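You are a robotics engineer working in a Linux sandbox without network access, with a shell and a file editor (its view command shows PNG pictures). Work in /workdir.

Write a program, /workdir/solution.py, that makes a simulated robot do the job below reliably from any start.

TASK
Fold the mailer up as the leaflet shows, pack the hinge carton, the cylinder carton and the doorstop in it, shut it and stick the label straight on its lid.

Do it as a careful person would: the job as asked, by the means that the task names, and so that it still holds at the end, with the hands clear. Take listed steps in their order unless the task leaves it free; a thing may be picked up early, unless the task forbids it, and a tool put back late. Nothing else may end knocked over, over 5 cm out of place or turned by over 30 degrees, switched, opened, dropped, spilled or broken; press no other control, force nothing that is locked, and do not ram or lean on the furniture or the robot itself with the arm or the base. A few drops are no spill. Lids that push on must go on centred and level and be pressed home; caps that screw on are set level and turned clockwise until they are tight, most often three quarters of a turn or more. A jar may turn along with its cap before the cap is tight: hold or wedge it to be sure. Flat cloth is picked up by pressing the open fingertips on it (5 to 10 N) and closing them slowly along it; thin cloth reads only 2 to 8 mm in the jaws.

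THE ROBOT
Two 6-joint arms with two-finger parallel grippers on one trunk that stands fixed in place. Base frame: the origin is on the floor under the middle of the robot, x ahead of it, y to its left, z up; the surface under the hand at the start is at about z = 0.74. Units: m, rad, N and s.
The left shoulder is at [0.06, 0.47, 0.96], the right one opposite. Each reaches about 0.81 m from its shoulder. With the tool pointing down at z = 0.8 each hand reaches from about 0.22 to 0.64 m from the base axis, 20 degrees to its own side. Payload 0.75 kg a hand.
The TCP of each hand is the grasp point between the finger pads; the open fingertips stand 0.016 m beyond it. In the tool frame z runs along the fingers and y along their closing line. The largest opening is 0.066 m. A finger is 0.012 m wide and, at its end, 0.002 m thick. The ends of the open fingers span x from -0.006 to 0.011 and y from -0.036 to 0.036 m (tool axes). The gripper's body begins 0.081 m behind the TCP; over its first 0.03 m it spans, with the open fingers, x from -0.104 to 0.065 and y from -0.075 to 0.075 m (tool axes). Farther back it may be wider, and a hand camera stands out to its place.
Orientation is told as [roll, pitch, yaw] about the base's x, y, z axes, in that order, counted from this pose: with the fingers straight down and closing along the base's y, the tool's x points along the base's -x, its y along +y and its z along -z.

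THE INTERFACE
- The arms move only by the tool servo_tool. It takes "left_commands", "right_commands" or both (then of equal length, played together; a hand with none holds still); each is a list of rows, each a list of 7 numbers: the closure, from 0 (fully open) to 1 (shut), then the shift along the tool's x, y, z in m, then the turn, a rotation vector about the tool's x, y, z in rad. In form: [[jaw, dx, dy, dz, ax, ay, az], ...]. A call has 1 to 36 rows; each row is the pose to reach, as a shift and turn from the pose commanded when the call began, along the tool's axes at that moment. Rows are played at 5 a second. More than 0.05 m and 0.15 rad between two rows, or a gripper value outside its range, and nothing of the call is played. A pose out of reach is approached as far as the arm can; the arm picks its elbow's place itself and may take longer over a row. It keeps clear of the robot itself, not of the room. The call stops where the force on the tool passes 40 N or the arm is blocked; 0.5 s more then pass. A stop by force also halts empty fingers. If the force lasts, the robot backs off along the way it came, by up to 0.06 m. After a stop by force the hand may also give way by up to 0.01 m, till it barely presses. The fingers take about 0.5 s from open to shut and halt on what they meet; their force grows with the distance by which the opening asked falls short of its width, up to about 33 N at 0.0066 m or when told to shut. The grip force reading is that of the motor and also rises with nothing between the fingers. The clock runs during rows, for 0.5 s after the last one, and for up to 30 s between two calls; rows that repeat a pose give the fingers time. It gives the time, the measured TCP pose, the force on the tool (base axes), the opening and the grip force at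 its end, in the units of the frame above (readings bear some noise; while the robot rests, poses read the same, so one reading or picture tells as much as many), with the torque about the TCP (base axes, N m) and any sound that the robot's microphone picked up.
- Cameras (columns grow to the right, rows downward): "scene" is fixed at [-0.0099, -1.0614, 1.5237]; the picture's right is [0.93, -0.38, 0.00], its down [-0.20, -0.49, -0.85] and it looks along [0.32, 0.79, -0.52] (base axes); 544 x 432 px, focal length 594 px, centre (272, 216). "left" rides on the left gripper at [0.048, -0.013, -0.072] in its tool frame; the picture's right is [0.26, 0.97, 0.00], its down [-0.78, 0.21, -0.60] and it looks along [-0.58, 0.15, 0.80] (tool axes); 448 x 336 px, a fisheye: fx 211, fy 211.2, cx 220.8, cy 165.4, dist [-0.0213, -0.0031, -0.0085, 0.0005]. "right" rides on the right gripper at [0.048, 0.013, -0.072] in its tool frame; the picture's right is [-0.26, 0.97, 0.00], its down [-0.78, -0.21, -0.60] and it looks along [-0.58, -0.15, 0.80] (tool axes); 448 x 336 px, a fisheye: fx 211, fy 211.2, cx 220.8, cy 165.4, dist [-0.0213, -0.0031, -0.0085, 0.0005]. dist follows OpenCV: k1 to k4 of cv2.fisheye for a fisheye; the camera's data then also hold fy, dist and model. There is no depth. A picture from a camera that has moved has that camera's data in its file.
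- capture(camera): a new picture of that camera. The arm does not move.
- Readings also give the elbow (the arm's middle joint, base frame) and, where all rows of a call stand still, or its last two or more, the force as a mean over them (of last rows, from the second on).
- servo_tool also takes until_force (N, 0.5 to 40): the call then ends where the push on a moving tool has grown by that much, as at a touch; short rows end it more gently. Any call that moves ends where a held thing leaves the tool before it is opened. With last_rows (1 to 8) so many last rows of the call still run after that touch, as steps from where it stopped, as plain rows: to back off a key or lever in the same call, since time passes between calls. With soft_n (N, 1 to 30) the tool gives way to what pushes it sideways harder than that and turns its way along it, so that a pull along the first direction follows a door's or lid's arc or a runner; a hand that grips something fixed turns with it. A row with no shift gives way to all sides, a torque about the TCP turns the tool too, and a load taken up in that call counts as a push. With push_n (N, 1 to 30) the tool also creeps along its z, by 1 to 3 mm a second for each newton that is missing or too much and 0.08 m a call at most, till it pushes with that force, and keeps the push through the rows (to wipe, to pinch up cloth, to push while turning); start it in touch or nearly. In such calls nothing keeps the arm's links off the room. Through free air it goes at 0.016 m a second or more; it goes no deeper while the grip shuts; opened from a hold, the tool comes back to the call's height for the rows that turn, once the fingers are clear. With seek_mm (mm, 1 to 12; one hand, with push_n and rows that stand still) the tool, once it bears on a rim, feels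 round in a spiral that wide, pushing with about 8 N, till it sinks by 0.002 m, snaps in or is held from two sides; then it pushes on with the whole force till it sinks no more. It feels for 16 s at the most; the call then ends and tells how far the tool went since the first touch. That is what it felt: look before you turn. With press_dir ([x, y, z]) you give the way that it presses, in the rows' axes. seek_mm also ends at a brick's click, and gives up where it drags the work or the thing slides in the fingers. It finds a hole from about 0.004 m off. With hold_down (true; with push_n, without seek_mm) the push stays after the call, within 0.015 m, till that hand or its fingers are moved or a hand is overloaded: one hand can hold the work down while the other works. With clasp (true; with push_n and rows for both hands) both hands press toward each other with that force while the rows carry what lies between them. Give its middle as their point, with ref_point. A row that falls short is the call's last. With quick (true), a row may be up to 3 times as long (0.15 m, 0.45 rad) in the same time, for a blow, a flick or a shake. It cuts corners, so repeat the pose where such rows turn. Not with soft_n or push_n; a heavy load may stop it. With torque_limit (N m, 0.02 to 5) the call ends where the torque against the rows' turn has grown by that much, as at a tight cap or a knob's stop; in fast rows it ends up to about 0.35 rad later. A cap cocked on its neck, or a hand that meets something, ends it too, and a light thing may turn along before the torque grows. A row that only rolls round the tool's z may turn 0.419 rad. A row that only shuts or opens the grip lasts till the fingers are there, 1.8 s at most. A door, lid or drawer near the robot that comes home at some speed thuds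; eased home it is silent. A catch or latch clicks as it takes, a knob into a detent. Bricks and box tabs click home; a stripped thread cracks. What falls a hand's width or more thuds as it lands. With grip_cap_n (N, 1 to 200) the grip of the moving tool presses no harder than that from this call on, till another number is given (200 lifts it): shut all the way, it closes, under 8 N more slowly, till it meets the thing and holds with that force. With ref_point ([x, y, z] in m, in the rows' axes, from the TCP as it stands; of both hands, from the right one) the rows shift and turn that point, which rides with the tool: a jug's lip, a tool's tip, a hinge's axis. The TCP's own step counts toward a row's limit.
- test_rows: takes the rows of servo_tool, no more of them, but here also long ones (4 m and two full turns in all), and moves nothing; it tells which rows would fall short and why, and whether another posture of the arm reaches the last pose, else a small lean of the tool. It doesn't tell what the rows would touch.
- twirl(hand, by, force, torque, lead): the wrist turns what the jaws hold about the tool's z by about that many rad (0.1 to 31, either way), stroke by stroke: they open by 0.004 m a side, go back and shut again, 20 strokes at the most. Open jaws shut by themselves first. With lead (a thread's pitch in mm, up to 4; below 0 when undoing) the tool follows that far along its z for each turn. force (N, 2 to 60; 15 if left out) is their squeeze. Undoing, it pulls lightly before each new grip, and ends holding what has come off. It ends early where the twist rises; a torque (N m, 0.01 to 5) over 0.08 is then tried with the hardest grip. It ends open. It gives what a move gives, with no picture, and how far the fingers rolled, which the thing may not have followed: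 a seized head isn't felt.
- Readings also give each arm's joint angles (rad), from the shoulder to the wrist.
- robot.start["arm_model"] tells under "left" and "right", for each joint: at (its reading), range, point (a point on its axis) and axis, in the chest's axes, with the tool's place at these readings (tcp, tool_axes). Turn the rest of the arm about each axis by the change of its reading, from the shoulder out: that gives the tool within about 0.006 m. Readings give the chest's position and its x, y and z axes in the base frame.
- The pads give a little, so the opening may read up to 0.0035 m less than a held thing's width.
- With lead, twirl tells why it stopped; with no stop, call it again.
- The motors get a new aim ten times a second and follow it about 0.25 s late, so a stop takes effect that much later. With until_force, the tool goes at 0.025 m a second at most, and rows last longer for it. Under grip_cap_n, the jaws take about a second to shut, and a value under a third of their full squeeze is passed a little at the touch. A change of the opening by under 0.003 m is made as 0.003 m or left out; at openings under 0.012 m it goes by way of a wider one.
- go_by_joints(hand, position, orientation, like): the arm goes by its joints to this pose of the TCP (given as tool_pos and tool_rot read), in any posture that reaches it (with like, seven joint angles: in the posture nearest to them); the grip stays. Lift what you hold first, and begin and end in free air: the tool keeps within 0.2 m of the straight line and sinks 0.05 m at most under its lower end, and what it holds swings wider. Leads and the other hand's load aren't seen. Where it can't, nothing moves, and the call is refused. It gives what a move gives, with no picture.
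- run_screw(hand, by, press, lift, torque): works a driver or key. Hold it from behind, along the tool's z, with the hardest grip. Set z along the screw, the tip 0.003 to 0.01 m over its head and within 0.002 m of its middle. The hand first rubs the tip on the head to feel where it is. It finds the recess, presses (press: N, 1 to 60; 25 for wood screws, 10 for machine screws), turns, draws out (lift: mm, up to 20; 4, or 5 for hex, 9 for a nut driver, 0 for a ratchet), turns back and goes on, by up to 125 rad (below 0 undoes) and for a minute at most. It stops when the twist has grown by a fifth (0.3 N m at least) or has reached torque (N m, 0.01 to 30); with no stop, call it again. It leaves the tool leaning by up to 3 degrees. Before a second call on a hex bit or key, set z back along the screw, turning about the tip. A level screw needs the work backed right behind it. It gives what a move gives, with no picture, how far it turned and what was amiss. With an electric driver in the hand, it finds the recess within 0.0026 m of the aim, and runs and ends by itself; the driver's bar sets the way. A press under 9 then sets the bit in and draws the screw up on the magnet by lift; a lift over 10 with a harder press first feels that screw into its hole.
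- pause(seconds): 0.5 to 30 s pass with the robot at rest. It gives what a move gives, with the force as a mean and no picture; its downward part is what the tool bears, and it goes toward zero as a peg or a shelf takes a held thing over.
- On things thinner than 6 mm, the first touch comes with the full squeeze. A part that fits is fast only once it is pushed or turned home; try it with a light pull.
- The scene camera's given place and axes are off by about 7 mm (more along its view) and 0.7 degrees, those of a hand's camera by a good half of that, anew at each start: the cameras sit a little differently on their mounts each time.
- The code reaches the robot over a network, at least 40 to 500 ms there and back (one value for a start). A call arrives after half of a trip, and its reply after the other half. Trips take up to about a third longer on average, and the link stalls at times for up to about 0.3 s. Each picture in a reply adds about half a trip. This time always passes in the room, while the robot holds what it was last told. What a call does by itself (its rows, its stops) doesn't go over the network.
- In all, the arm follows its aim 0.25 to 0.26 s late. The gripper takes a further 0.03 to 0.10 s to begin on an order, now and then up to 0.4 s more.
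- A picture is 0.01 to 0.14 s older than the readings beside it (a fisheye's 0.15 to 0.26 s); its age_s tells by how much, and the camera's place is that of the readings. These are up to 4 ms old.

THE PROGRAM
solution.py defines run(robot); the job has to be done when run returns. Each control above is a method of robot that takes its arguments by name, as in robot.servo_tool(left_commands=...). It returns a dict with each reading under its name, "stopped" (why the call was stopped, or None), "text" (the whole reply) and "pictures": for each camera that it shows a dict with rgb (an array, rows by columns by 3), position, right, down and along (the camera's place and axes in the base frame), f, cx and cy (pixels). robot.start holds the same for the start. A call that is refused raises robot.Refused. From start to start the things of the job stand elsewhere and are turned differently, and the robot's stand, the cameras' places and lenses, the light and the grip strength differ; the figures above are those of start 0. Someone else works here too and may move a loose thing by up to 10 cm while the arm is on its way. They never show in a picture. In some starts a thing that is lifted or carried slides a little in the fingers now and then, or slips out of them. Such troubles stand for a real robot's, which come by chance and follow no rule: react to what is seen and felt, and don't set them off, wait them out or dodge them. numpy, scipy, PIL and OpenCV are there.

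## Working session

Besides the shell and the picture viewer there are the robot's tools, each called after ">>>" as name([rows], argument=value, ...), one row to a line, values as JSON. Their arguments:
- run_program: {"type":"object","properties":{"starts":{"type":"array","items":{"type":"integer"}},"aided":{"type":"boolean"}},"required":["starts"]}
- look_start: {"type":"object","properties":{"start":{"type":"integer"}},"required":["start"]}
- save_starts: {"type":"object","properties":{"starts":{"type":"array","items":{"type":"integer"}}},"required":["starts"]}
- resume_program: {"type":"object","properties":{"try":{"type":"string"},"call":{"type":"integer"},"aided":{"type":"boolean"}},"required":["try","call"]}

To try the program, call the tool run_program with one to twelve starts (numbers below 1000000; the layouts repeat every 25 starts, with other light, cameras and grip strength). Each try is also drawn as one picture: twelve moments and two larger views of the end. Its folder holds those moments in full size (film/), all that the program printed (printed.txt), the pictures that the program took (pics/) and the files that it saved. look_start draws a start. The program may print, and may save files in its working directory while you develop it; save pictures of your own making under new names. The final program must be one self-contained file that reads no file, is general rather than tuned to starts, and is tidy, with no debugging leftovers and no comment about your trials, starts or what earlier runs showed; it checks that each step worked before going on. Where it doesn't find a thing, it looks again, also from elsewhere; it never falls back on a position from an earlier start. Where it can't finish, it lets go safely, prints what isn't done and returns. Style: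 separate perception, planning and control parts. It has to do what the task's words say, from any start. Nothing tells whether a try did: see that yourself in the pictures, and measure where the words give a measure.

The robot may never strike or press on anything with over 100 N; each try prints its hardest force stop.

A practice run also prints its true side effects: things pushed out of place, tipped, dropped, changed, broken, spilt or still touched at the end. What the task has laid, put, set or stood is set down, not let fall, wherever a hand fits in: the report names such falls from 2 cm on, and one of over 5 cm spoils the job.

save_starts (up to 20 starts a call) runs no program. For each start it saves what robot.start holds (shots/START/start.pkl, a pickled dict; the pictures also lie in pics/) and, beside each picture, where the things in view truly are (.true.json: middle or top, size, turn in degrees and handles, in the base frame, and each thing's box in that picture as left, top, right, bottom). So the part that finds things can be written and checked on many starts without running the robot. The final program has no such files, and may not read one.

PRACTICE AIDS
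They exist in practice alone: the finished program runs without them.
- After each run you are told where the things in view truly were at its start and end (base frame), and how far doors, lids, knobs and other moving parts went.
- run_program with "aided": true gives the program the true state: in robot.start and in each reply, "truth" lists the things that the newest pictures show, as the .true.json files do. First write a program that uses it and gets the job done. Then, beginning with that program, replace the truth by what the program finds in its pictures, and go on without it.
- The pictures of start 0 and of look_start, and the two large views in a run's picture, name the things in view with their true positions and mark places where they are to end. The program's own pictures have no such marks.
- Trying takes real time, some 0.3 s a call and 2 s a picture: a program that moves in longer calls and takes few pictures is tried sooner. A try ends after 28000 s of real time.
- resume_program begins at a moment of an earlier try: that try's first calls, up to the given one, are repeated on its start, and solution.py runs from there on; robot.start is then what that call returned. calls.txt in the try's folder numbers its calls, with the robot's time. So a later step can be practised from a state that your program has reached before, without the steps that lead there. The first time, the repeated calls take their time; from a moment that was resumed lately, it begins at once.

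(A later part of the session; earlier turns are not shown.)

View /workdir/tmp/b.png

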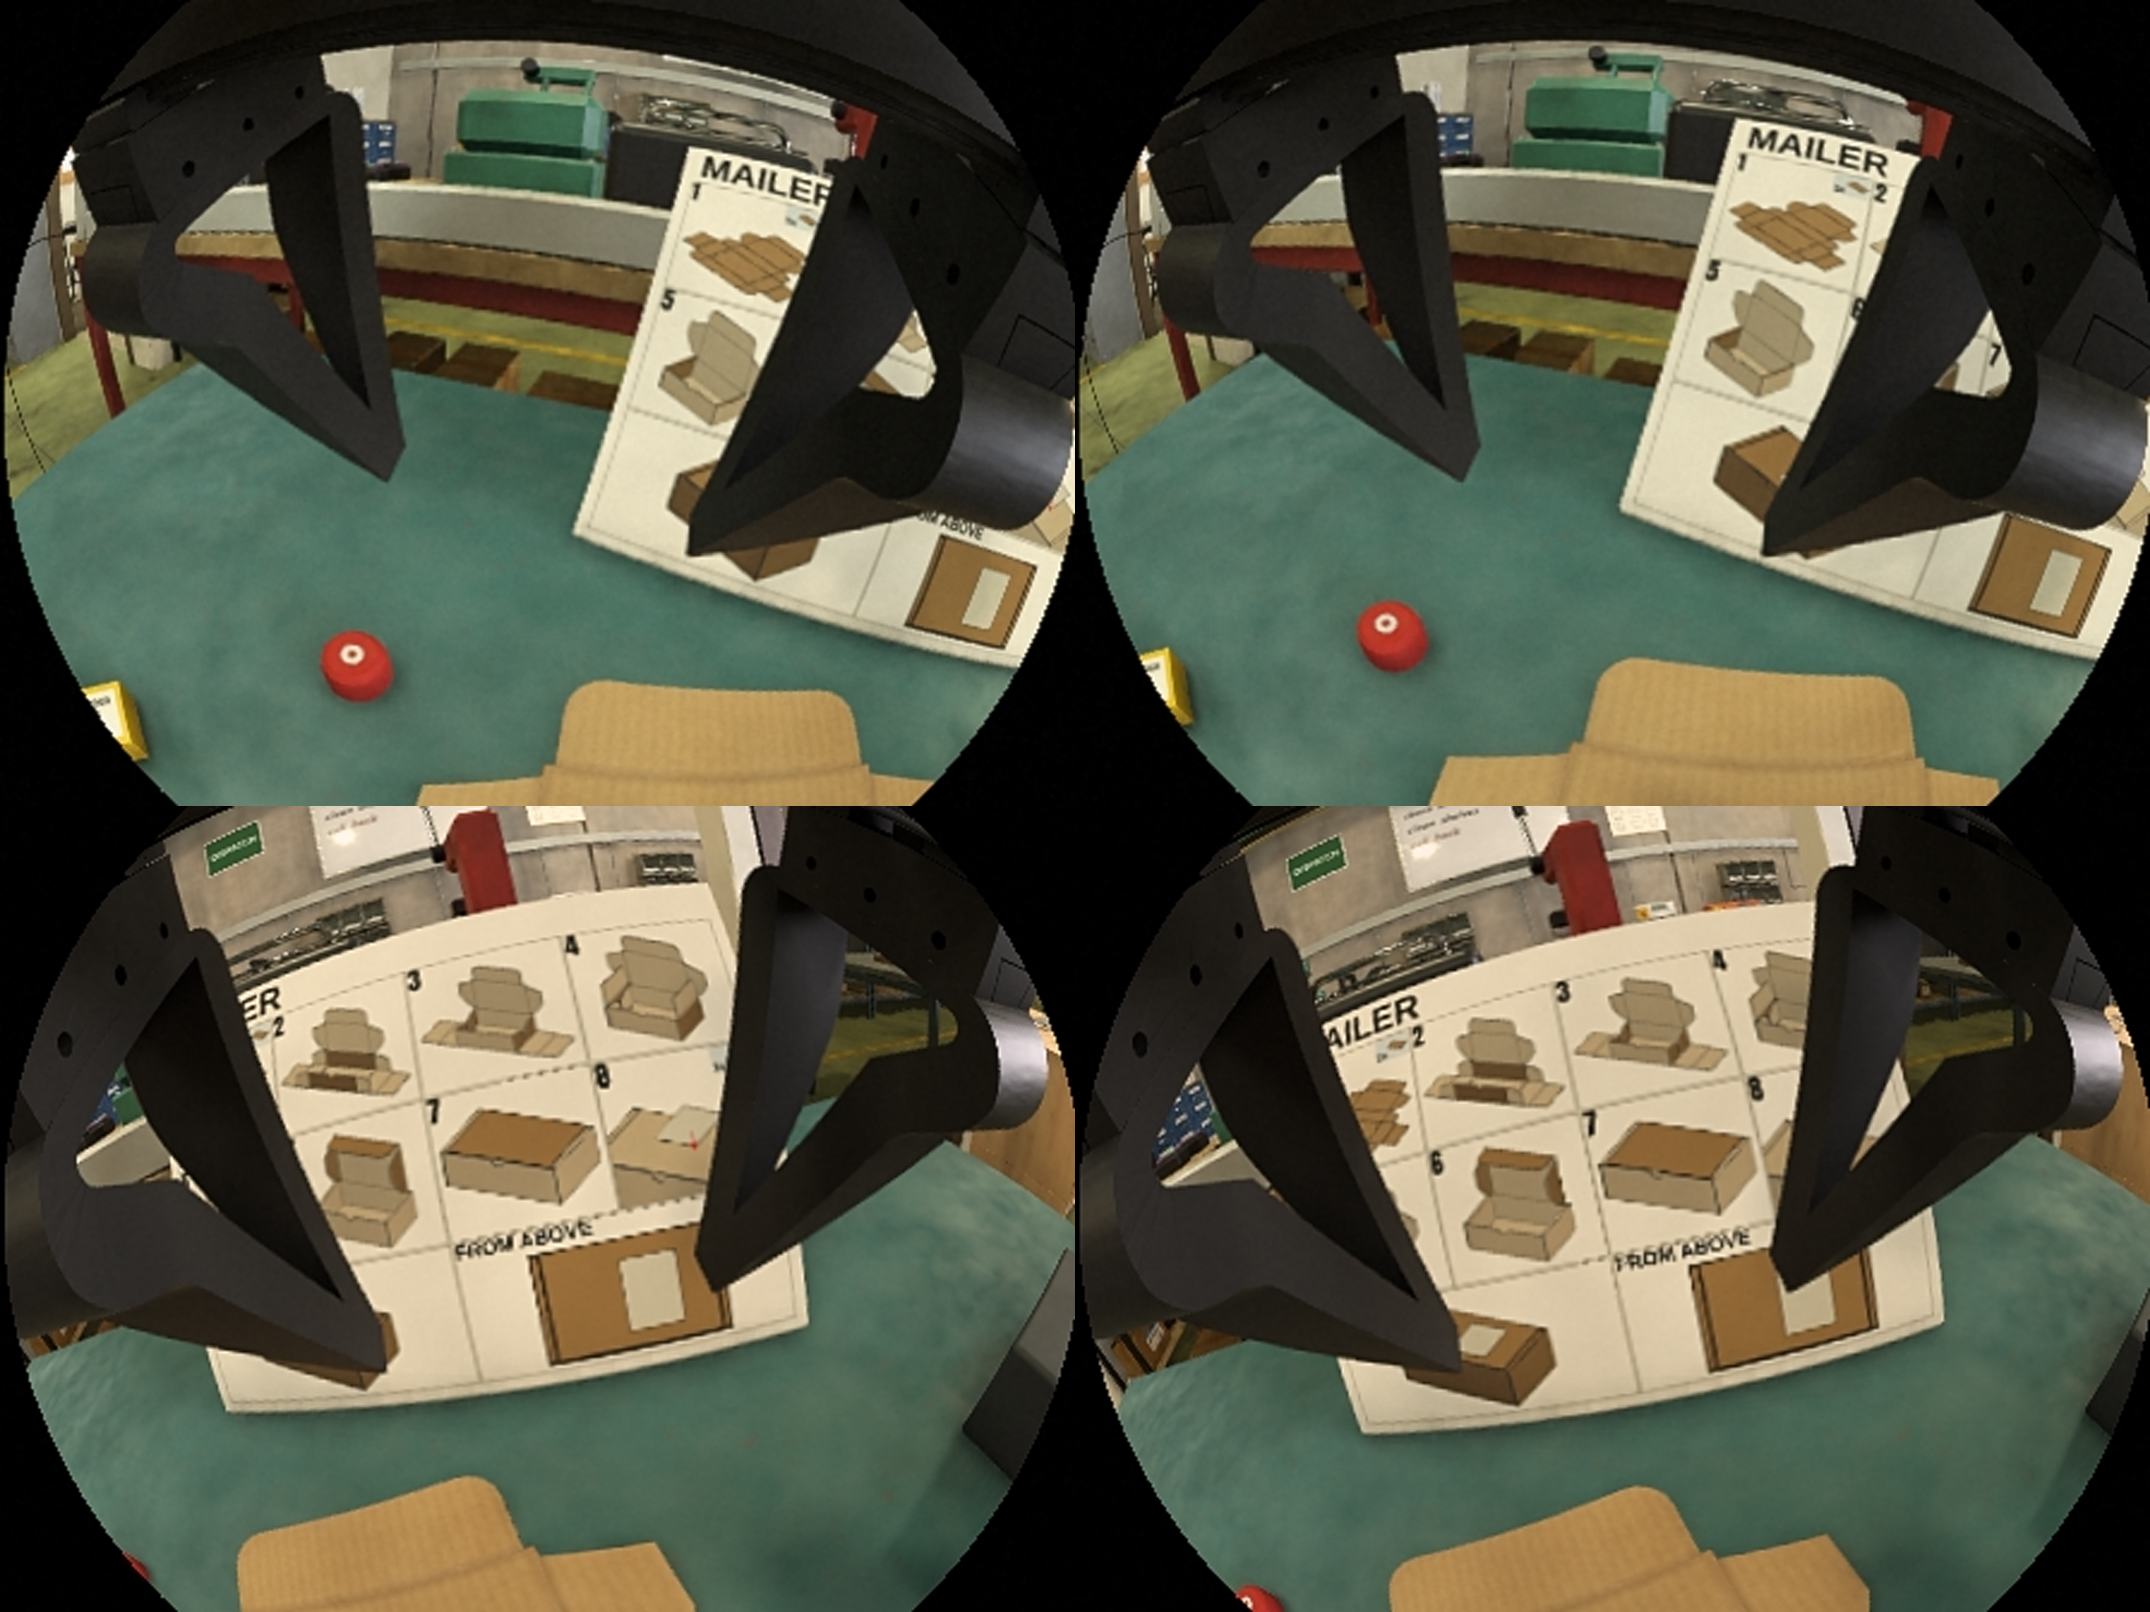

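```bash
cd /workdir; cat > tmp/cam.py <<'E'
import numpy as np, json, cv2
def load(path):
    d=json.load(open(path+'.json')); d['rgb']=cv2.imread(path+'.png')[:,:,::-1]
    for k in ['position','right','down','along']: d[k]=np.array(d[k])
    return d
def proj(c,P):
    Q=(np.asarray(P)-c['position'])@np.array([c['right'],c['down'],c['along']]).T
    if c.get('model')=='fisheye':
        r=np.hypot(Q[...,0],Q[...,1])+1e-12; th=np.arctan2(r,Q[...,2]); k=c['dist']
        td=th*(1+k[0]*th**2+k[1]*th**4+k[2]*th**6+k[3]*th**8)
        return np.stack([c['cx']+c['f']*td*Q[...,0]/r, c['cy']+c['fy']*td*Q[...,1]/r],-1)
    return np.stack([c['cx']+c['f']*Q[...,0]/Q[...,2], c['cy']+c['f']*Q[...,1]/Q[...,2]],-1)
def ray(c,uv):
    uv=np.asarray(uv,float)
    x=(uv[...,0]-c['cx'])/c['f']; y=(uv[...,1]-c['cy'])/c.get('fy',c['f'])
    if c.get('model')=='fisheye':
        td=np.hypot(x,y)+1e-12; th=td.copy(); k=c['dist']
        for _ in range(20): th=td/(1+k[0]*th**2+k[1]*th**4+k[2]*th**6+k[3]*th**8)
        d=np.stack([np.sin(th)*x/td,np.sin(th)*y/td,np.cos(th)],-1)
    else:
        d=np.stack([x,y,np.ones_like(x)],-1); d/=np.linalg.norm(d,axis=-1,keepdims=True)
    return d@np.array([c['right'],c['down'],c['along']])
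def plane(c,o,ex,ey,w,h):
    u,v=np.meshgrid(np.arange(w),np.arange(h))
    P=np.asarray(o)+u[...,None]*np.asarray(ex)+v[...,None]*np.asarray(ey)
    m=proj(c,P).astype(np.float32)
    return cv2.remap(np.ascontiguousarray(c['rgb']),m[...,0],m[...,1],cv2.INTER_CUBIC)
E
python3 -c "
import sys; sys.path.insert(0,'tmp')
from cam import *
out=[]
a=np.radians(5); t=np.radians(50)
for n in ['012_right','014_right']:
    c=load('runs/004_start21/pics/'+n)
    fw=np.array([np.cos(a),np.sin(a),0]); rt=np.array([np.sin(a),-np.cos(a),0]); up=fw*np.cos(t)+np.array([0,0,np.sin(t)])
    o=np.array([0.735,0.03,0.74])-rt*0.25+up*0.3
    out.append(plane(c,o,rt*0.0003,-up*0.0003,1700,1150)[:,:,::-1])
cv2.imwrite('tmp/a.png',out[0]);cv2.imwrite('tmp/b.png',out[1])
"
```

```text
(no output)
```

View /workdir/tmp/a.png

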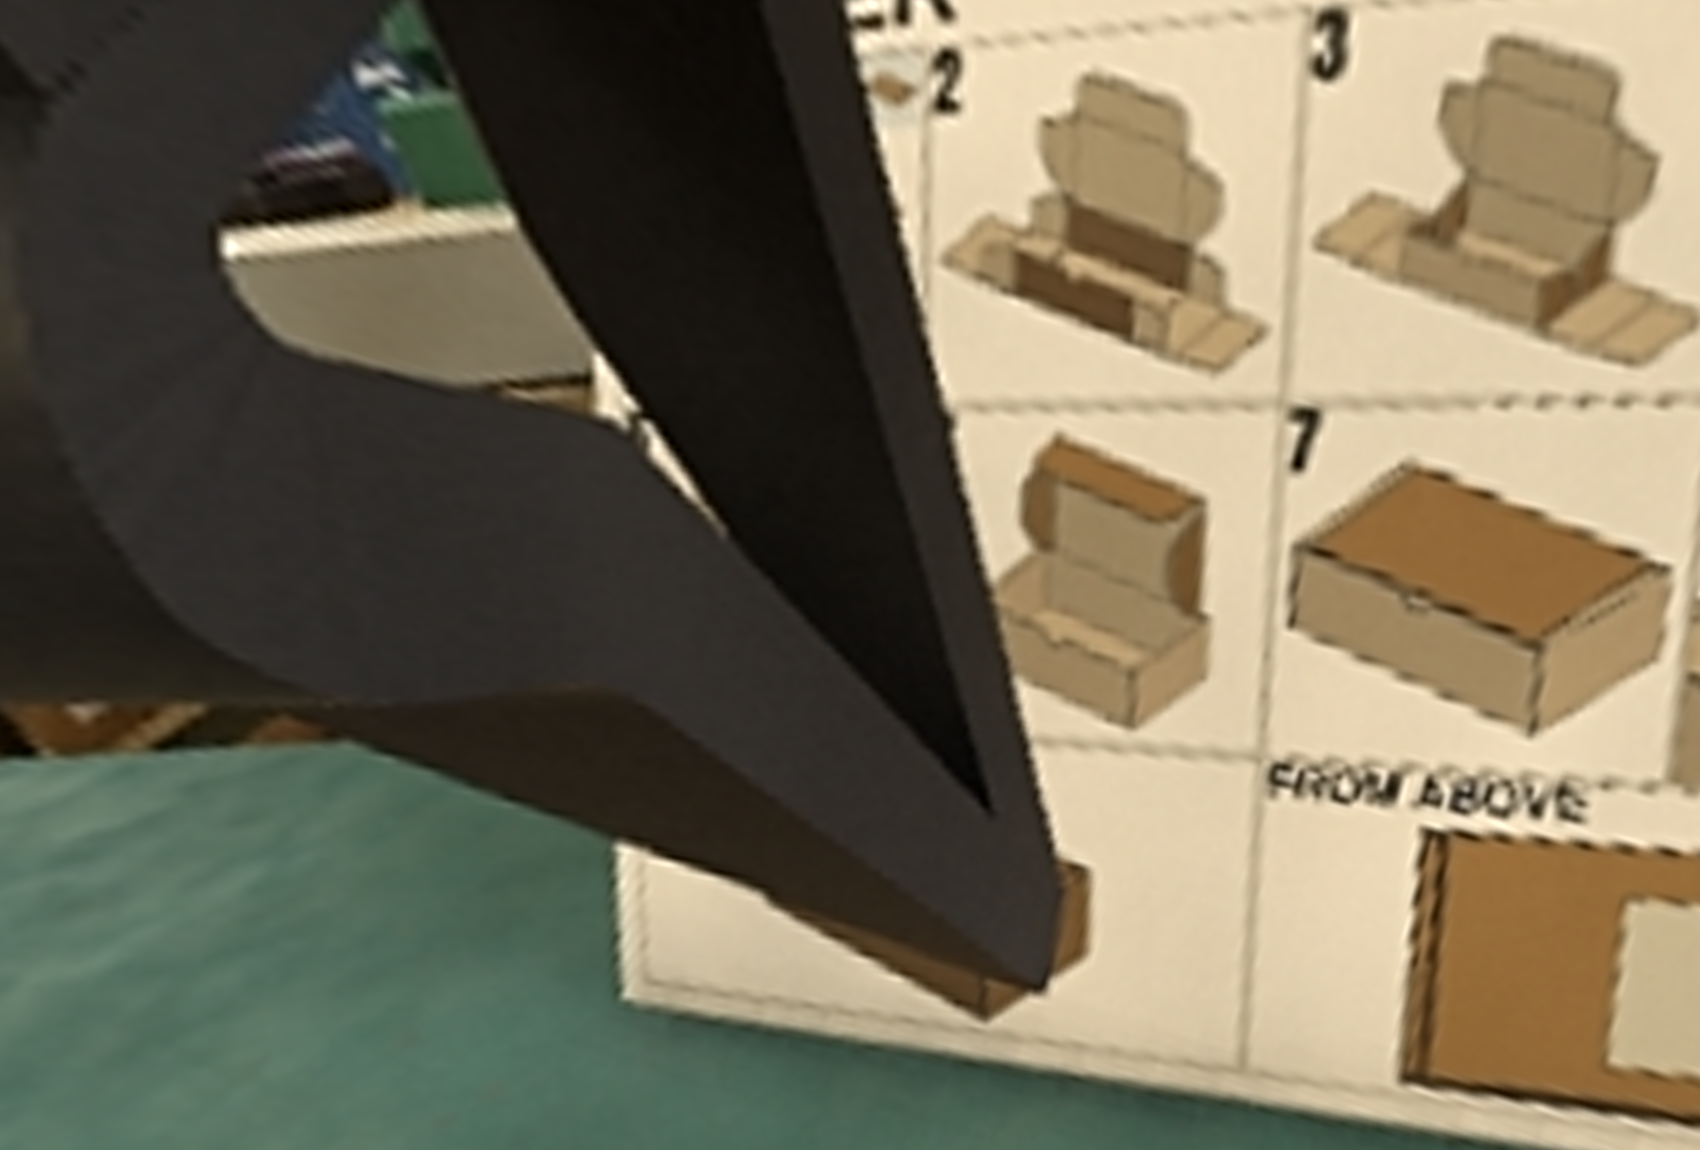

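```bash
cd /workdir; python3 -c "
import sys; sys.path.insert(0,'tmp')
from cam import *
def rect(c,corners,rot):
    q=np.array(corners,float)
    d=ray(c,q)
    # homography from the unit box to rays
    m=d.mean(0); m/=np.linalg.norm(m); e1=np.cross(m,[0,0,1]); e1/=np.linalg.norm(e1); e2=np.cross(m,e1)
    p=np.stack([d@e1/(d@m),d@e2/(d@m)],1)
    W,H=209*3,126*3
    Hm=cv2.getPerspectiveTransform(np.float32([[0,0],[W,0],[W,H],[0,H]])+60,np.float32(p))
    u,v=np.meshgrid(np.arange(W+120),np.arange(H+120))
    pp=np.stack([u,v,np.ones_like(u)],-1)@Hm.T; pp=pp[...,:2]/pp[...,2:]
    P=c['position']+m+pp[...,:1]*e1+pp[...,1:]*e2
    mp=proj(c,P).astype(np.float32)
    return cv2.remap(np.ascontiguousarray(c['rgb']),mp[...,0],mp[...,1],cv2.INTER_CUBIC)[:,:,::-1]
f=lambda x,y,ox,oy:(447-((x-ox+.5)/2.4-.5),335-((y-oy+.5)/2.4-.5))
a=rect(load('runs/004_start21/pics/006_left'),[f(*p,0,0) for p in [(941,535),(1036,566),(1005,648),(906,622)]],0)
b=rect(load('runs/004_start21/pics/008_left'),[f(*p,1075,0) for p in [(2008,514),(2112,548),(2078,637),(1968,608)]],0)
c=rect(load('runs/004_start21/pics/012_right'),[f(*p,0,806) for p in [(530,1253),(714,1222),(732,1330),(548,1365)]],0)
cv2.imwrite('tmp/a.png',np.hstack([a,b,c]))
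"
```

```text
(no output)
```

View /workdir/tmp/a.png

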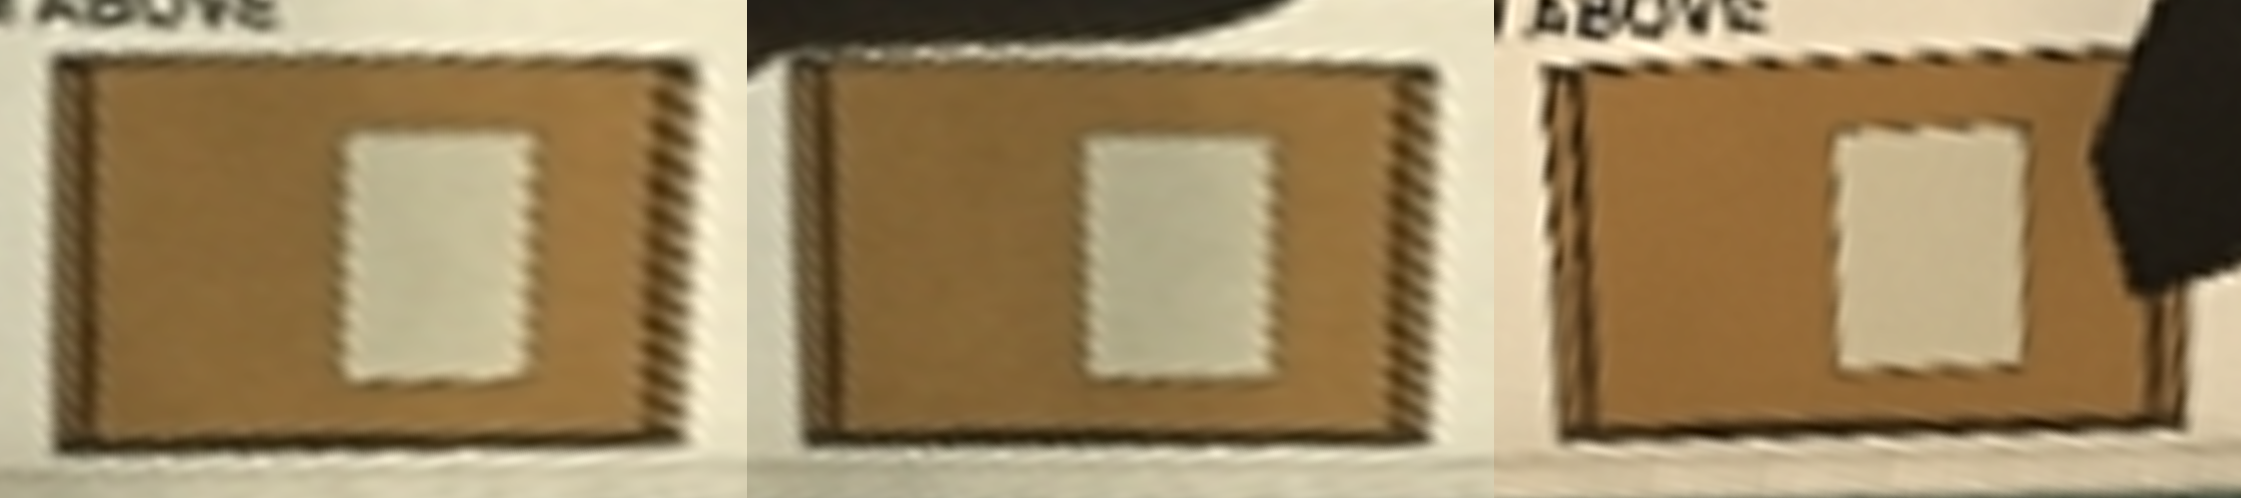

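```bash
cd /workdir
pip list 2>/dev/null | head -30; python3 -c "
import sys; sys.path.insert(0,'tmp')
from cam import *
import pickle
ims=[]
for s in range(25):
    d=pickle.load(open(f'shots/{s}/start.pkl','rb'))
    acc=None
    for n in ['left','right','scene']:
        c=d['pictures'][n]
        im=plane(c,[0.9,0.65,0.742],[0,-0.003,0],[-0.003,0,0],433,290)
        g=im.astype(int); ok=(g.max(2)>62)&((g.max(2)-g.min(2)>22)|(g.max(2)>130))
        acc=im if acc is None else np.where(ok[...,None],im,acc)
    acc=np.ascontiguousarray(acc[:,:,::-1])
    cv2.line(acc,(216,0),(216,290),(255,255,255),1)
    for x in (0.2,0.7): cv2.line(acc,(0,int((0.9-x)/0.003)),(433,int((0.9-x)/0.003)),(255,255,255),1)
    cv2.putText(acc,str(s),(5,25),0,1,(0,255,255),2); ims.append(acc)
cv2.imwrite('tmp/a.png',np.vstack([np.hstack(ims[r*5:r*5+5]) for r in range(5)]))
"
```

```text
(no output)
```

View /workdir/tmp/a.png

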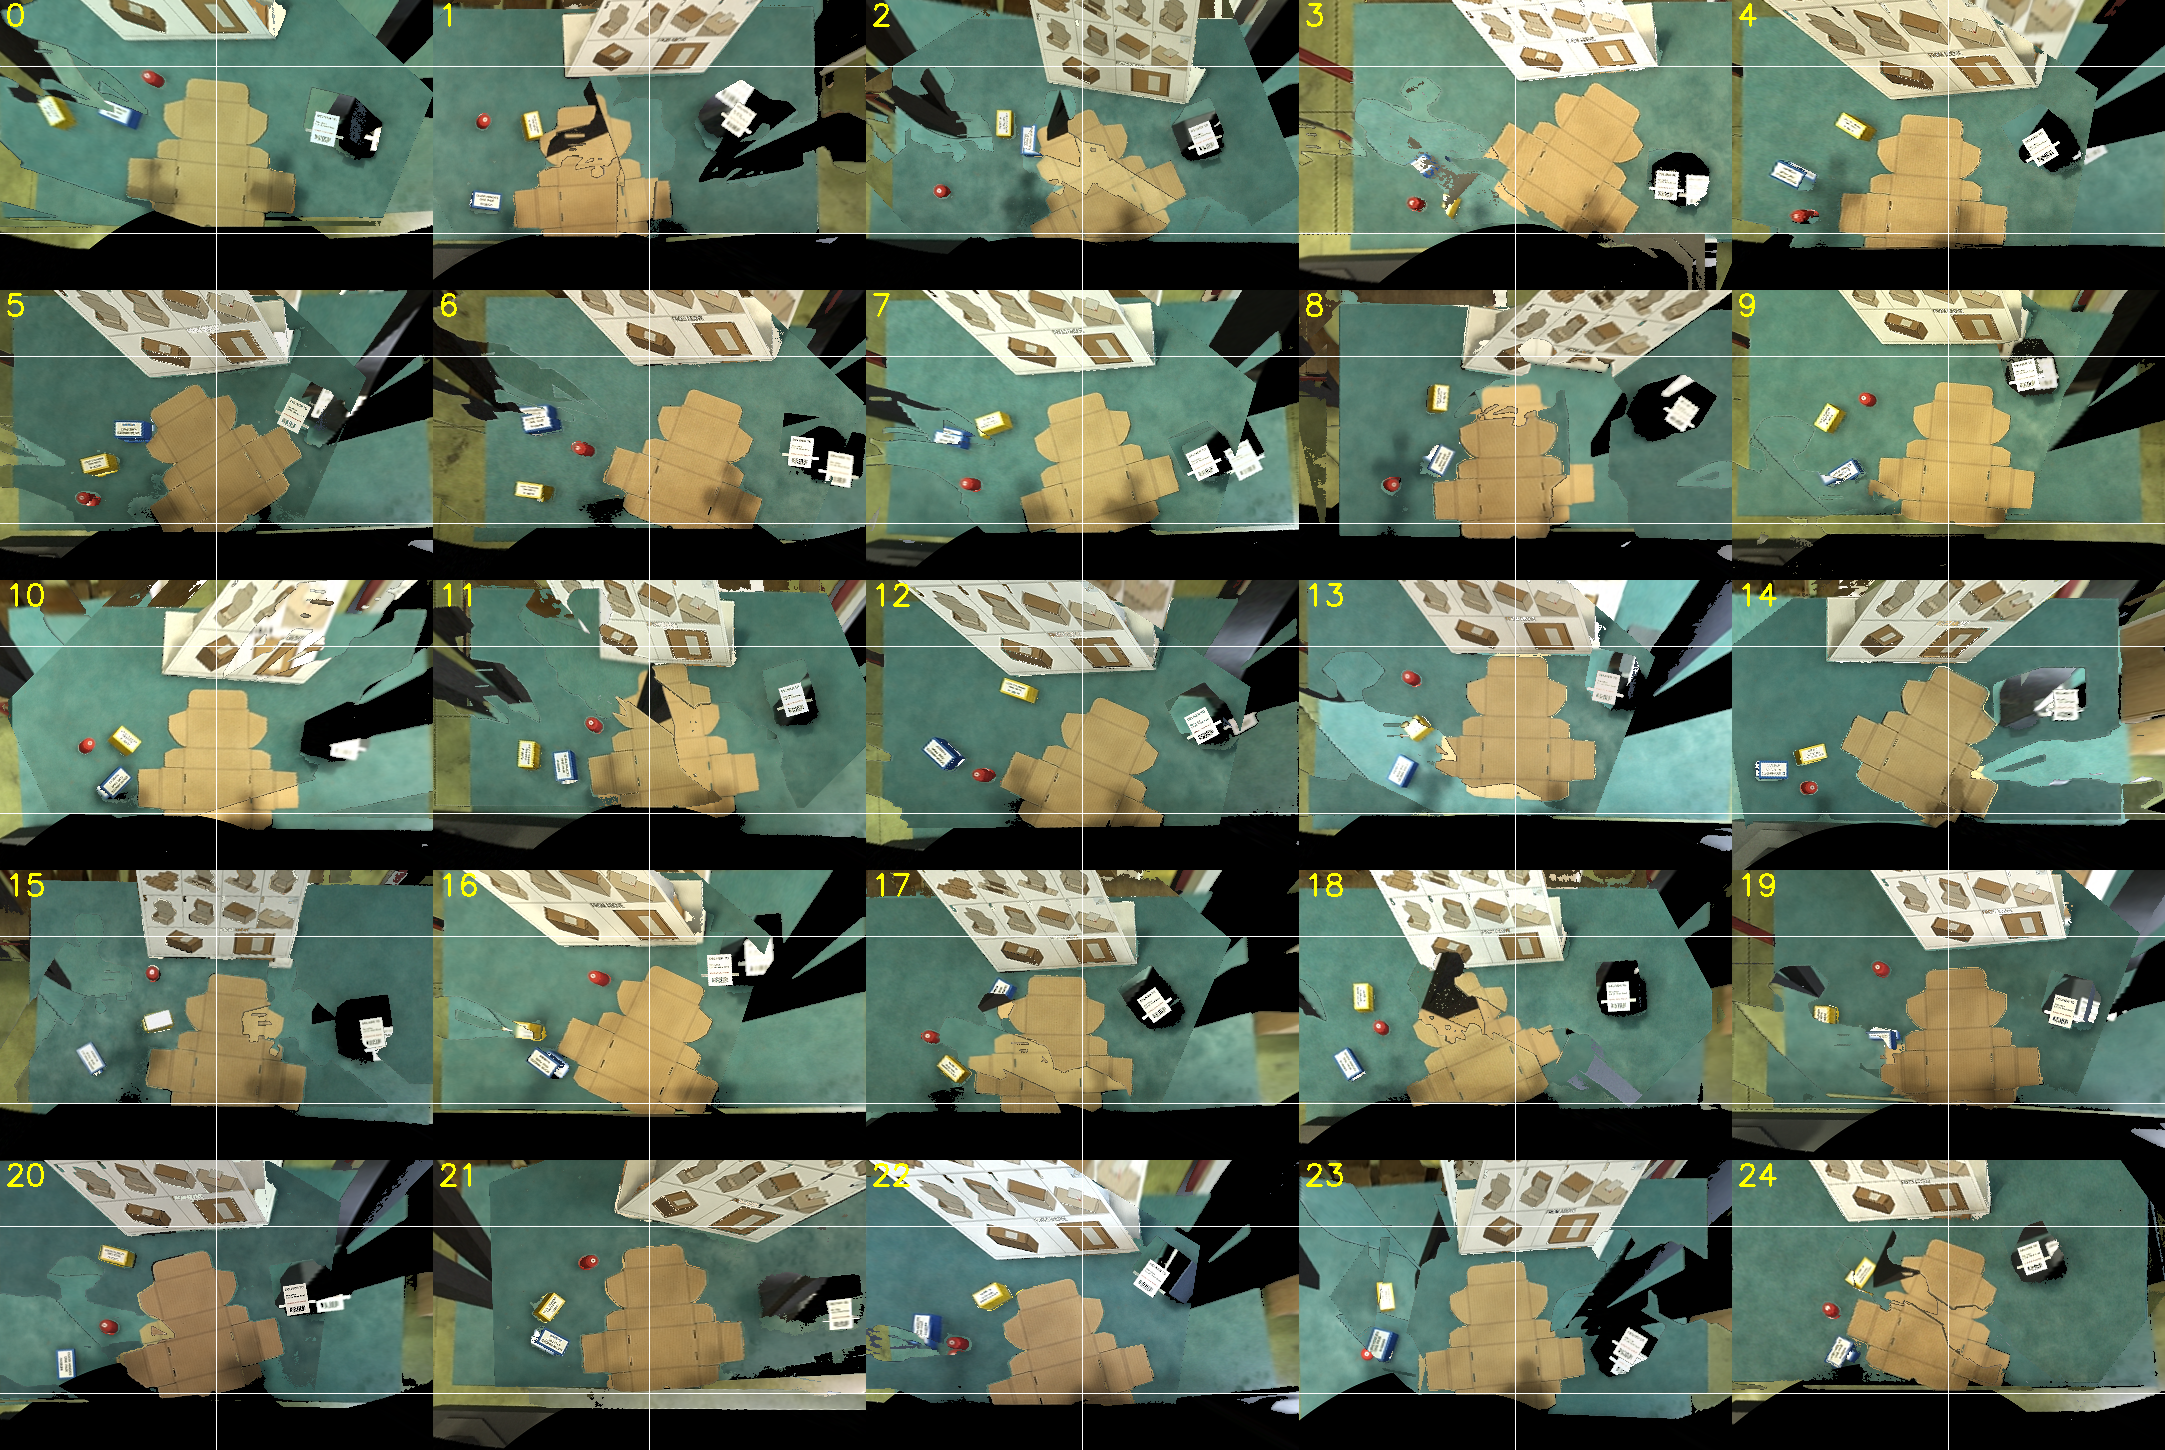

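```bash
cd /workdir; mkdir -p dev; cp tmp/cam.py dev/; cat > dev/kin0.py <<'E'
import numpy as np, time, cv2, pickle, os
from scipy.spatial.transform import Rotation as Rot
R0=np.diag([-1.,1.,-1.])
def rpy2R(r): return Rot.from_euler('xyz',r).as_matrix()@R0
def R2rpy(R): return Rot.from_matrix(R@R0).as_euler('xyz')
def rv(w): return Rot.from_rotvec(w).as_matrix()
def lg(R): return Rot.from_matrix(R).as_rotvec()
J=[0,1,3,4,5,6]
class Kin:
    def __init__(s,m):
        s.at=np.array(m['at'])[J]; s.lim=np.array(m['range'])[J]
        s.pt=np.array(m['point'])[J]+[0,0,.96]; s.ax=np.array(m['axis'])[J]; s.ax/=np.linalg.norm(s.ax,axis=1,keepdims=True)
        s.p=np.array(m['tcp'])+[0,0,.96]; s.R=Rot.from_matrix(np.array(m['tool_axes']).T).as_matrix()
    def fk(s,q,jac=False):
        R=np.eye(3);t=np.zeros(3);A=[];P=[]
        for i in range(6):
            A.append(R@s.ax[i]);P.append(R@s.pt[i]+t)
            Ri=rv(s.ax[i]*(q[i]-s.at[i])); t=t+R@(s.pt[i]-Ri@s.pt[i]); R=R@Ri
        p=R@s.p+t
        if jac:
            A=np.array(A);P=np.array(P)
            return p,R@s.R,np.vstack([np.cross(A,p-P).T,A.T])
        return p,R@s.R
    def ik(s,p,R,q):
        q=np.array(q,float)
        for _ in range(60):
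            a,B,Jm=s.fk(q,True); e=np.r_[p-a,lg(R@B.T)]
            if np.abs(e).max()<1e-5: return q
            d=np.linalg.solve(Jm.T@Jm+1e-5*np.eye(6),Jm.T@e); d*=min(1,.4/np.abs(d).max())
            q=np.clip(q+d,s.lim[:,0]+.03,s.lim[:,1]-.03)
        return None
E
cat dev/kin0.py > solution.py; cat >> solution.py <<'E'
def run(robot):
    st=robot.start
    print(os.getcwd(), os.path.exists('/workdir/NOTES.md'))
    log=[('start',None,st)]
    K={h:Kin(st['arm_model'][h]) for h in ('left','right')}
    Q={h:K[h].at for h in K}
    cmd={h:(np.array(st[h+'_tool_pos']),rpy2R([0,0,0])) for h in ('left','right')}
    def move(h,p,R,jaw=0):
        p=np.array(p,float)
        p0,Ra=cmd[h]
        d=Ra.T@(p-p0); w=lg(Ra.T@R)
        n=int(max(np.linalg.norm(d)/0.03,np.linalg.norm(w)/0.12,1))+1
        q=Q[h]
        for i in range(n):
            q=K[h].ik(p0+(p-p0)*(i+1)/n,Ra@rv(w*(i+1)/n),q)
            if q is None or q[2]<0.45: return None
        Q[h]=q
        rows=[[jaw,*(d*(i+1)/n),*(w*(i+1)/n)] for i in range(n)]
        r=robot.servo_tool(**{h+'_commands':rows+rows[-1:]*2})
        cmd[h]=(p,R); log.append(('move',(h,p,R,jaw),r))
        if r['stopped'] or 'reach' in r['text']: print(r['text'])
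        return r
    def cap(c):
        r=robot.capture(camera=c); log.append(('cap',c,r)); return r
    rng=np.random.default_rng(1)
    for h,o,sg in (('left','right',1),('right','left',-1)):
        move(o,[0.33,-sg*0.42,1.0],rpy2R([0,0,0]))
        move(h,[0.33,sg*0.15,0.93],rpy2R([0,0,0])); cap(h)
        k=0
        while k<26:
            p=[rng.uniform(.27,.48),sg*rng.uniform(-.05,.22),rng.uniform(.80,.88)]
            az=rng.uniform(-1.6,.3)*sg; tilt=rng.uniform(0,.8)
            R=rv(np.array([np.sin(az),-np.cos(az),0])*tilt)@rpy2R([0,0,sg*rng.uniform(-2.2,.7)])
            if move(h,p,R,jaw=k%2) is None: continue
            cap(h); k+=1
        move(h,[0.33,sg*0.2,0.93],rpy2R([0,0,0]))
    # pictures of the right gripper from the left camera
    move('right',[0.35,-0.0,0.88],rpy2R([0,0,0]))
    for jaw in (0,1):
      for yaw in (0,0.78,1.57,2.35,-0.78):
        move('right',[0.35,-0.0,0.88],rpy2R([0,0,yaw]),jaw)
        if jaw==0 and yaw==0: move('left',[0.35,0.17,0.87],rv([-.9,0,0])@rpy2R([0,0,-1.57]))
        cap('left')
    pickle.dump(log,open('log.pkl','wb'))
E
```

```text
(no output)
```

>>> run_program(starts=[21,0], aided=true)

```text
start 21: the program ran to its end; ended at 207 s after 134 calls; force stops 0; side effects: none; picture: runs/005_start21/film.png
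truly, at the start (base frame, m): mailer middle [0.353, -0.014, 0.741], turned -85.0 degrees; hinge carton middle [0.369, 0.321, 0.749], turned 62.0 degrees; mailer inside top [0.357, -0.014, 0.743], turned -85.0 degrees; cylinder carton middle [0.471, 0.327, 0.75], turned -37.0 degrees; doorstop middle [0.607, 0.208, 0.75], turned -28.0 degrees; label middle [0.446, -0.392, 0.815], turned -84.0 degrees; mailer right outer wall middle [0.365, -0.149, 0.741], turned to 0.0 degrees (shut 90.0, open 0.0); mailer right front ear middle [0.272, -0.149, 0.741], turned to -0.0 degrees (shut 90.0, open 0.0); mailer right wall top middle [0.368, -0.184, 0.741], turned to 0.0 degrees (shut 90.0, open 0.0); mailer front wall middle [0.26, -0.023, 0.741], turned to 0.0 degrees (shut 90.0, open 0.0); mailer right back ear middle [0.455, -0.133, 0.741], turned to 0.0 degrees (shut 90.0, open 0.0); mailer right inner wall middle [0.371, -0.218, 0.741], turned to 0.0 degrees (shut 90.0, open 0.0); mailer back wall middle [0.445, -0.006, 0.741], turned to -0.0 degrees (shut 90.0, open 0.0); mailer left outer wall middle [0.341, 0.12, 0.741], turned to 0.0 degrees (shut 90.0, open 0.0); mailer left front ear middle [0.25, 0.104, 0.741], turned to -0.0 degrees (shut 90.0, open 0.0); mailer right lid wing middle [0.547, -0.113, 0.741], turned to 0.0 degrees (shut 90.0, open 0.0)
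truly, at the end (base frame, m): mailer middle [0.353, -0.014, 0.741], turned -85.0 degrees; hinge carton middle [0.369, 0.321, 0.749], turned 62.0 degrees; mailer inside top [0.357, -0.014, 0.743], turned -85.0 degrees; cylinder carton middle [0.471, 0.327, 0.75], turned -37.0 degrees; doorstop middle [0.607, 0.208, 0.75], turned -28.0 degrees; label middle [0.446, -0.392, 0.815], turned -84.0 degrees; mailer left wall top middle [0.338, 0.155, 0.741], turned to 0.0 degrees (shut 90.0, open 0.0); mailer left inner wall middle [0.335, 0.189, 0.741], turned to 0.0 degrees (shut 90.0, open 0.0); mailer left outer wall middle [0.341, 0.12, 0.741], turned to 0.0 degrees (shut 90.0, open 0.0); mailer left back ear middle [0.433, 0.121, 0.741], turned to 0.0 degrees (shut 90.0, open 0.0); mailer front wall middle [0.26, -0.023, 0.741], turned to 0.0 degrees (shut 90.0, open 0.0); mailer left front ear middle [0.25, 0.104, 0.741], turned to -0.0 degrees (shut 90.0, open 0.0); mailer back wall middle [0.445, -0.006, 0.741], turned to -0.0 degrees (shut 90.0, open 0.0); mailer right outer wall middle [0.365, -0.149, 0.741], turned to 0.0 degrees (shut 90.0, open 0.0); mailer right front ear middle [0.272, -0.149, 0.741], turned to -0.0 degrees (shut 90.0, open 0.0); mailer right back ear middle [0.455, -0.133, 0.741], turned to 0.0 degrees (shut 90.0, open 0.0)
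truly, parts that move: mailer right outer wall turns from 90 (shut) to 0 (open) degrees: 0 at the start, 0 to 0 on the way, 0 at the end; mailer right front ear turns from 90 (shut) to 0 (open) degrees: -0 at the start, -0 to -0 on the way, -0 at the end; mailer right wall top turns from 90 (shut) to 0 (open) degrees: 0 at the start, 0 to 0 on the way, 0 at the end; mailer front wall turns from 90 (shut) to 0 (open) degrees: 0 at the start, 0 to 0 on the way, 0 at the end; mailer right back ear turns from 90 (shut) to 0 (open) degrees: 0 at the start, 0 to 0 on the way, 0 at the end; mailer right inner wall turns from 90 (shut) to 0 (open) degrees: 0 at the start, 0 to 0 on the way, 0 at the end; mailer back wall turns from 90 (shut) to 0 (open) degrees: -0 at the start, -0 to -0 on the way, -0 at the end; mailer left outer wall turns from 90 (shut) to 0 (open) degrees: 0 at the start, 0 to 0 on the way, 0 at the end
/workdir/runs/005_start21 True

start 0: the program ran to its end; ended at 226 s after 134 calls; force stops 0; side effects: none; picture: runs/005_start0/film.png
truly, at the start (base frame, m): mailer middle [0.322, -0.031, 0.741], turned -95.0 degrees; hinge carton middle [0.522, 0.21, 0.749], turned -112.0 degrees; mailer inside top [0.326, -0.032, 0.743], turned -95.0 degrees; cylinder carton middle [0.523, 0.382, 0.75], turned -152.0 degrees; doorstop middle [0.622, 0.115, 0.75], turned 72.0 degrees; label middle [0.439, -0.427, 0.815], turned -103.0 degrees; mailer right back ear middle [0.402, -0.167, 0.741], turned to 0.0 degrees (shut 90.0, open 0.0); mailer left inner wall middle [0.342, 0.172, 0.741], turned to 0.0 degrees (shut 90.0, open 0.0); mailer right outer wall middle [0.31, -0.166, 0.741], turned to 0.0 degrees (shut 90.0, open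 0.0); mailer left wall top middle [0.339, 0.138, 0.741], turned to 0.0 degrees (shut 90.0, open 0.0); mailer right wall top middle [0.306, -0.2, 0.741], turned to 0.0 degrees (shut 90.0, open 0.0); mailer left outer wall middle [0.335, 0.103, 0.741], turned to 0.0 degrees (shut 90.0, open 0.0); mailer right lid wing middle [0.496, -0.164, 0.741], turned to 0.0 degrees (shut 90.0, open 0.0); mailer right inner wall middle [0.303, -0.235, 0.741], turned to 0.0 degrees (shut 90.0, open 0.0); mailer left back ear middle [0.426, 0.087, 0.741], turned to 0.0 degrees (shut 90.0, open 0.0); mailer back wall middle [0.415, -0.04, 0.741], turned to -0.0 degrees (shut 90.0, open 0.0)
truly, at the end (base frame, m): mailer middle [0.322, -0.031, 0.741], turned -95.0 degrees; hinge carton middle [0.522, 0.21, 0.749], turned -112.0 degrees; mailer inside top [0.326, -0.032, 0.743], turned -95.0 degrees; cylinder carton middle [0.523, 0.382, 0.75], turned -152.0 degrees; doorstop middle [0.622, 0.115, 0.75], turned 72.0 degrees; label middle [0.439, -0.427, 0.815], turned -103.0 degrees; mailer left inner wall middle [0.342, 0.172, 0.741], turned to 0.0 degrees (shut 90.0, open 0.0); mailer left wall top middle [0.339, 0.138, 0.741], turned to 0.0 degrees (shut 90.0, open 0.0); mailer left outer wall middle [0.335, 0.103, 0.741], turned to 0.0 degrees (shut 90.0, open 0.0); mailer back wall middle [0.415, -0.04, 0.741], turned to -0.0 degrees (shut 90.0, open 0.0); mailer left front ear middle [0.243, 0.104, 0.741], turned to -0.0 degrees (shut 90.0, open 0.0); mailer left back ear middle [0.426, 0.087, 0.741], turned to 0.0 degrees (shut 90.0, open 0.0); mailer front wall middle [0.23, -0.023, 0.741], turned to 0.0 degrees (shut 90.0, open 0.0); mailer lid middle [0.506, -0.049, 0.741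], turned to -0.0 degrees (shut 90.0, open 0.0); mailer right outer wall middle [0.31, -0.166, 0.741], turned to 0.0 degrees (shut 90.0, open 0.0); mailer right back ear middle [0.402, -0.167, 0.741], turned to 0.0 degrees (shut 90.0, open 0.0)
truly, parts that move: mailer right back ear turns from 90 (shut) to 0 (open) degrees: 0 at the start, 0 to 0 on the way, 0 at the end; mailer left inner wall turns from 90 (shut) to 0 (open) degrees: 0 at the start, 0 to 0 on the way, 0 at the end; mailer right outer wall turns from 90 (shut) to 0 (open) degrees: 0 at the start, 0 to 0 on the way, 0 at the end; mailer left wall top turns from 90 (shut) to 0 (open) degrees: 0 at the start, 0 to 0 on the way, 0 at the end; mailer right wall top turns from 90 (shut) to 0 (open) degrees: 0 at the start, 0 to 0 on the way, 0 at the end; mailer left outer wall turns from 90 (shut) to 0 (open) degrees: 0 at the start, 0 to 0 on the way, 0 at the end; mailer right lid wing turns from 90 (shut) to 0 (open) degrees: 0 at the start, 0 to 0 on the way, 0 at the end; mailer right inner wall turns from 90 (shut) to 0 (open) degrees: 0 at the start, 0 to 0 on the way, 0 at the end
/workdir/runs/005_start0 True
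```

```bash
cd /workdir; python3 -c "
import pickle, cv2, numpy as np
L=pickle.load(open('runs/005_start21/log.pkl','rb'))
C=[r['pictures'][a] for k,a,r in L if k=='cap']
g=lambda im:(255*(im/255.)**0.55).astype(np.uint8)
ims=[cv2.resize(g(c['rgb'])[::-1,::-1,::-1],None,fx=1.2,fy=1.2) for c in C[-10:-2]]
ims+=[cv2.resize(c['rgb'][::-1,::-1,::-1],None,fx=1.2,fy=1.2) for c in C[1:5]]
cv2.imwrite('tmp/a.png',np.vstack([np.hstack(ims[r*4:r*4+4]) for r in range(3)]))
"
```

```text
(no output)
```

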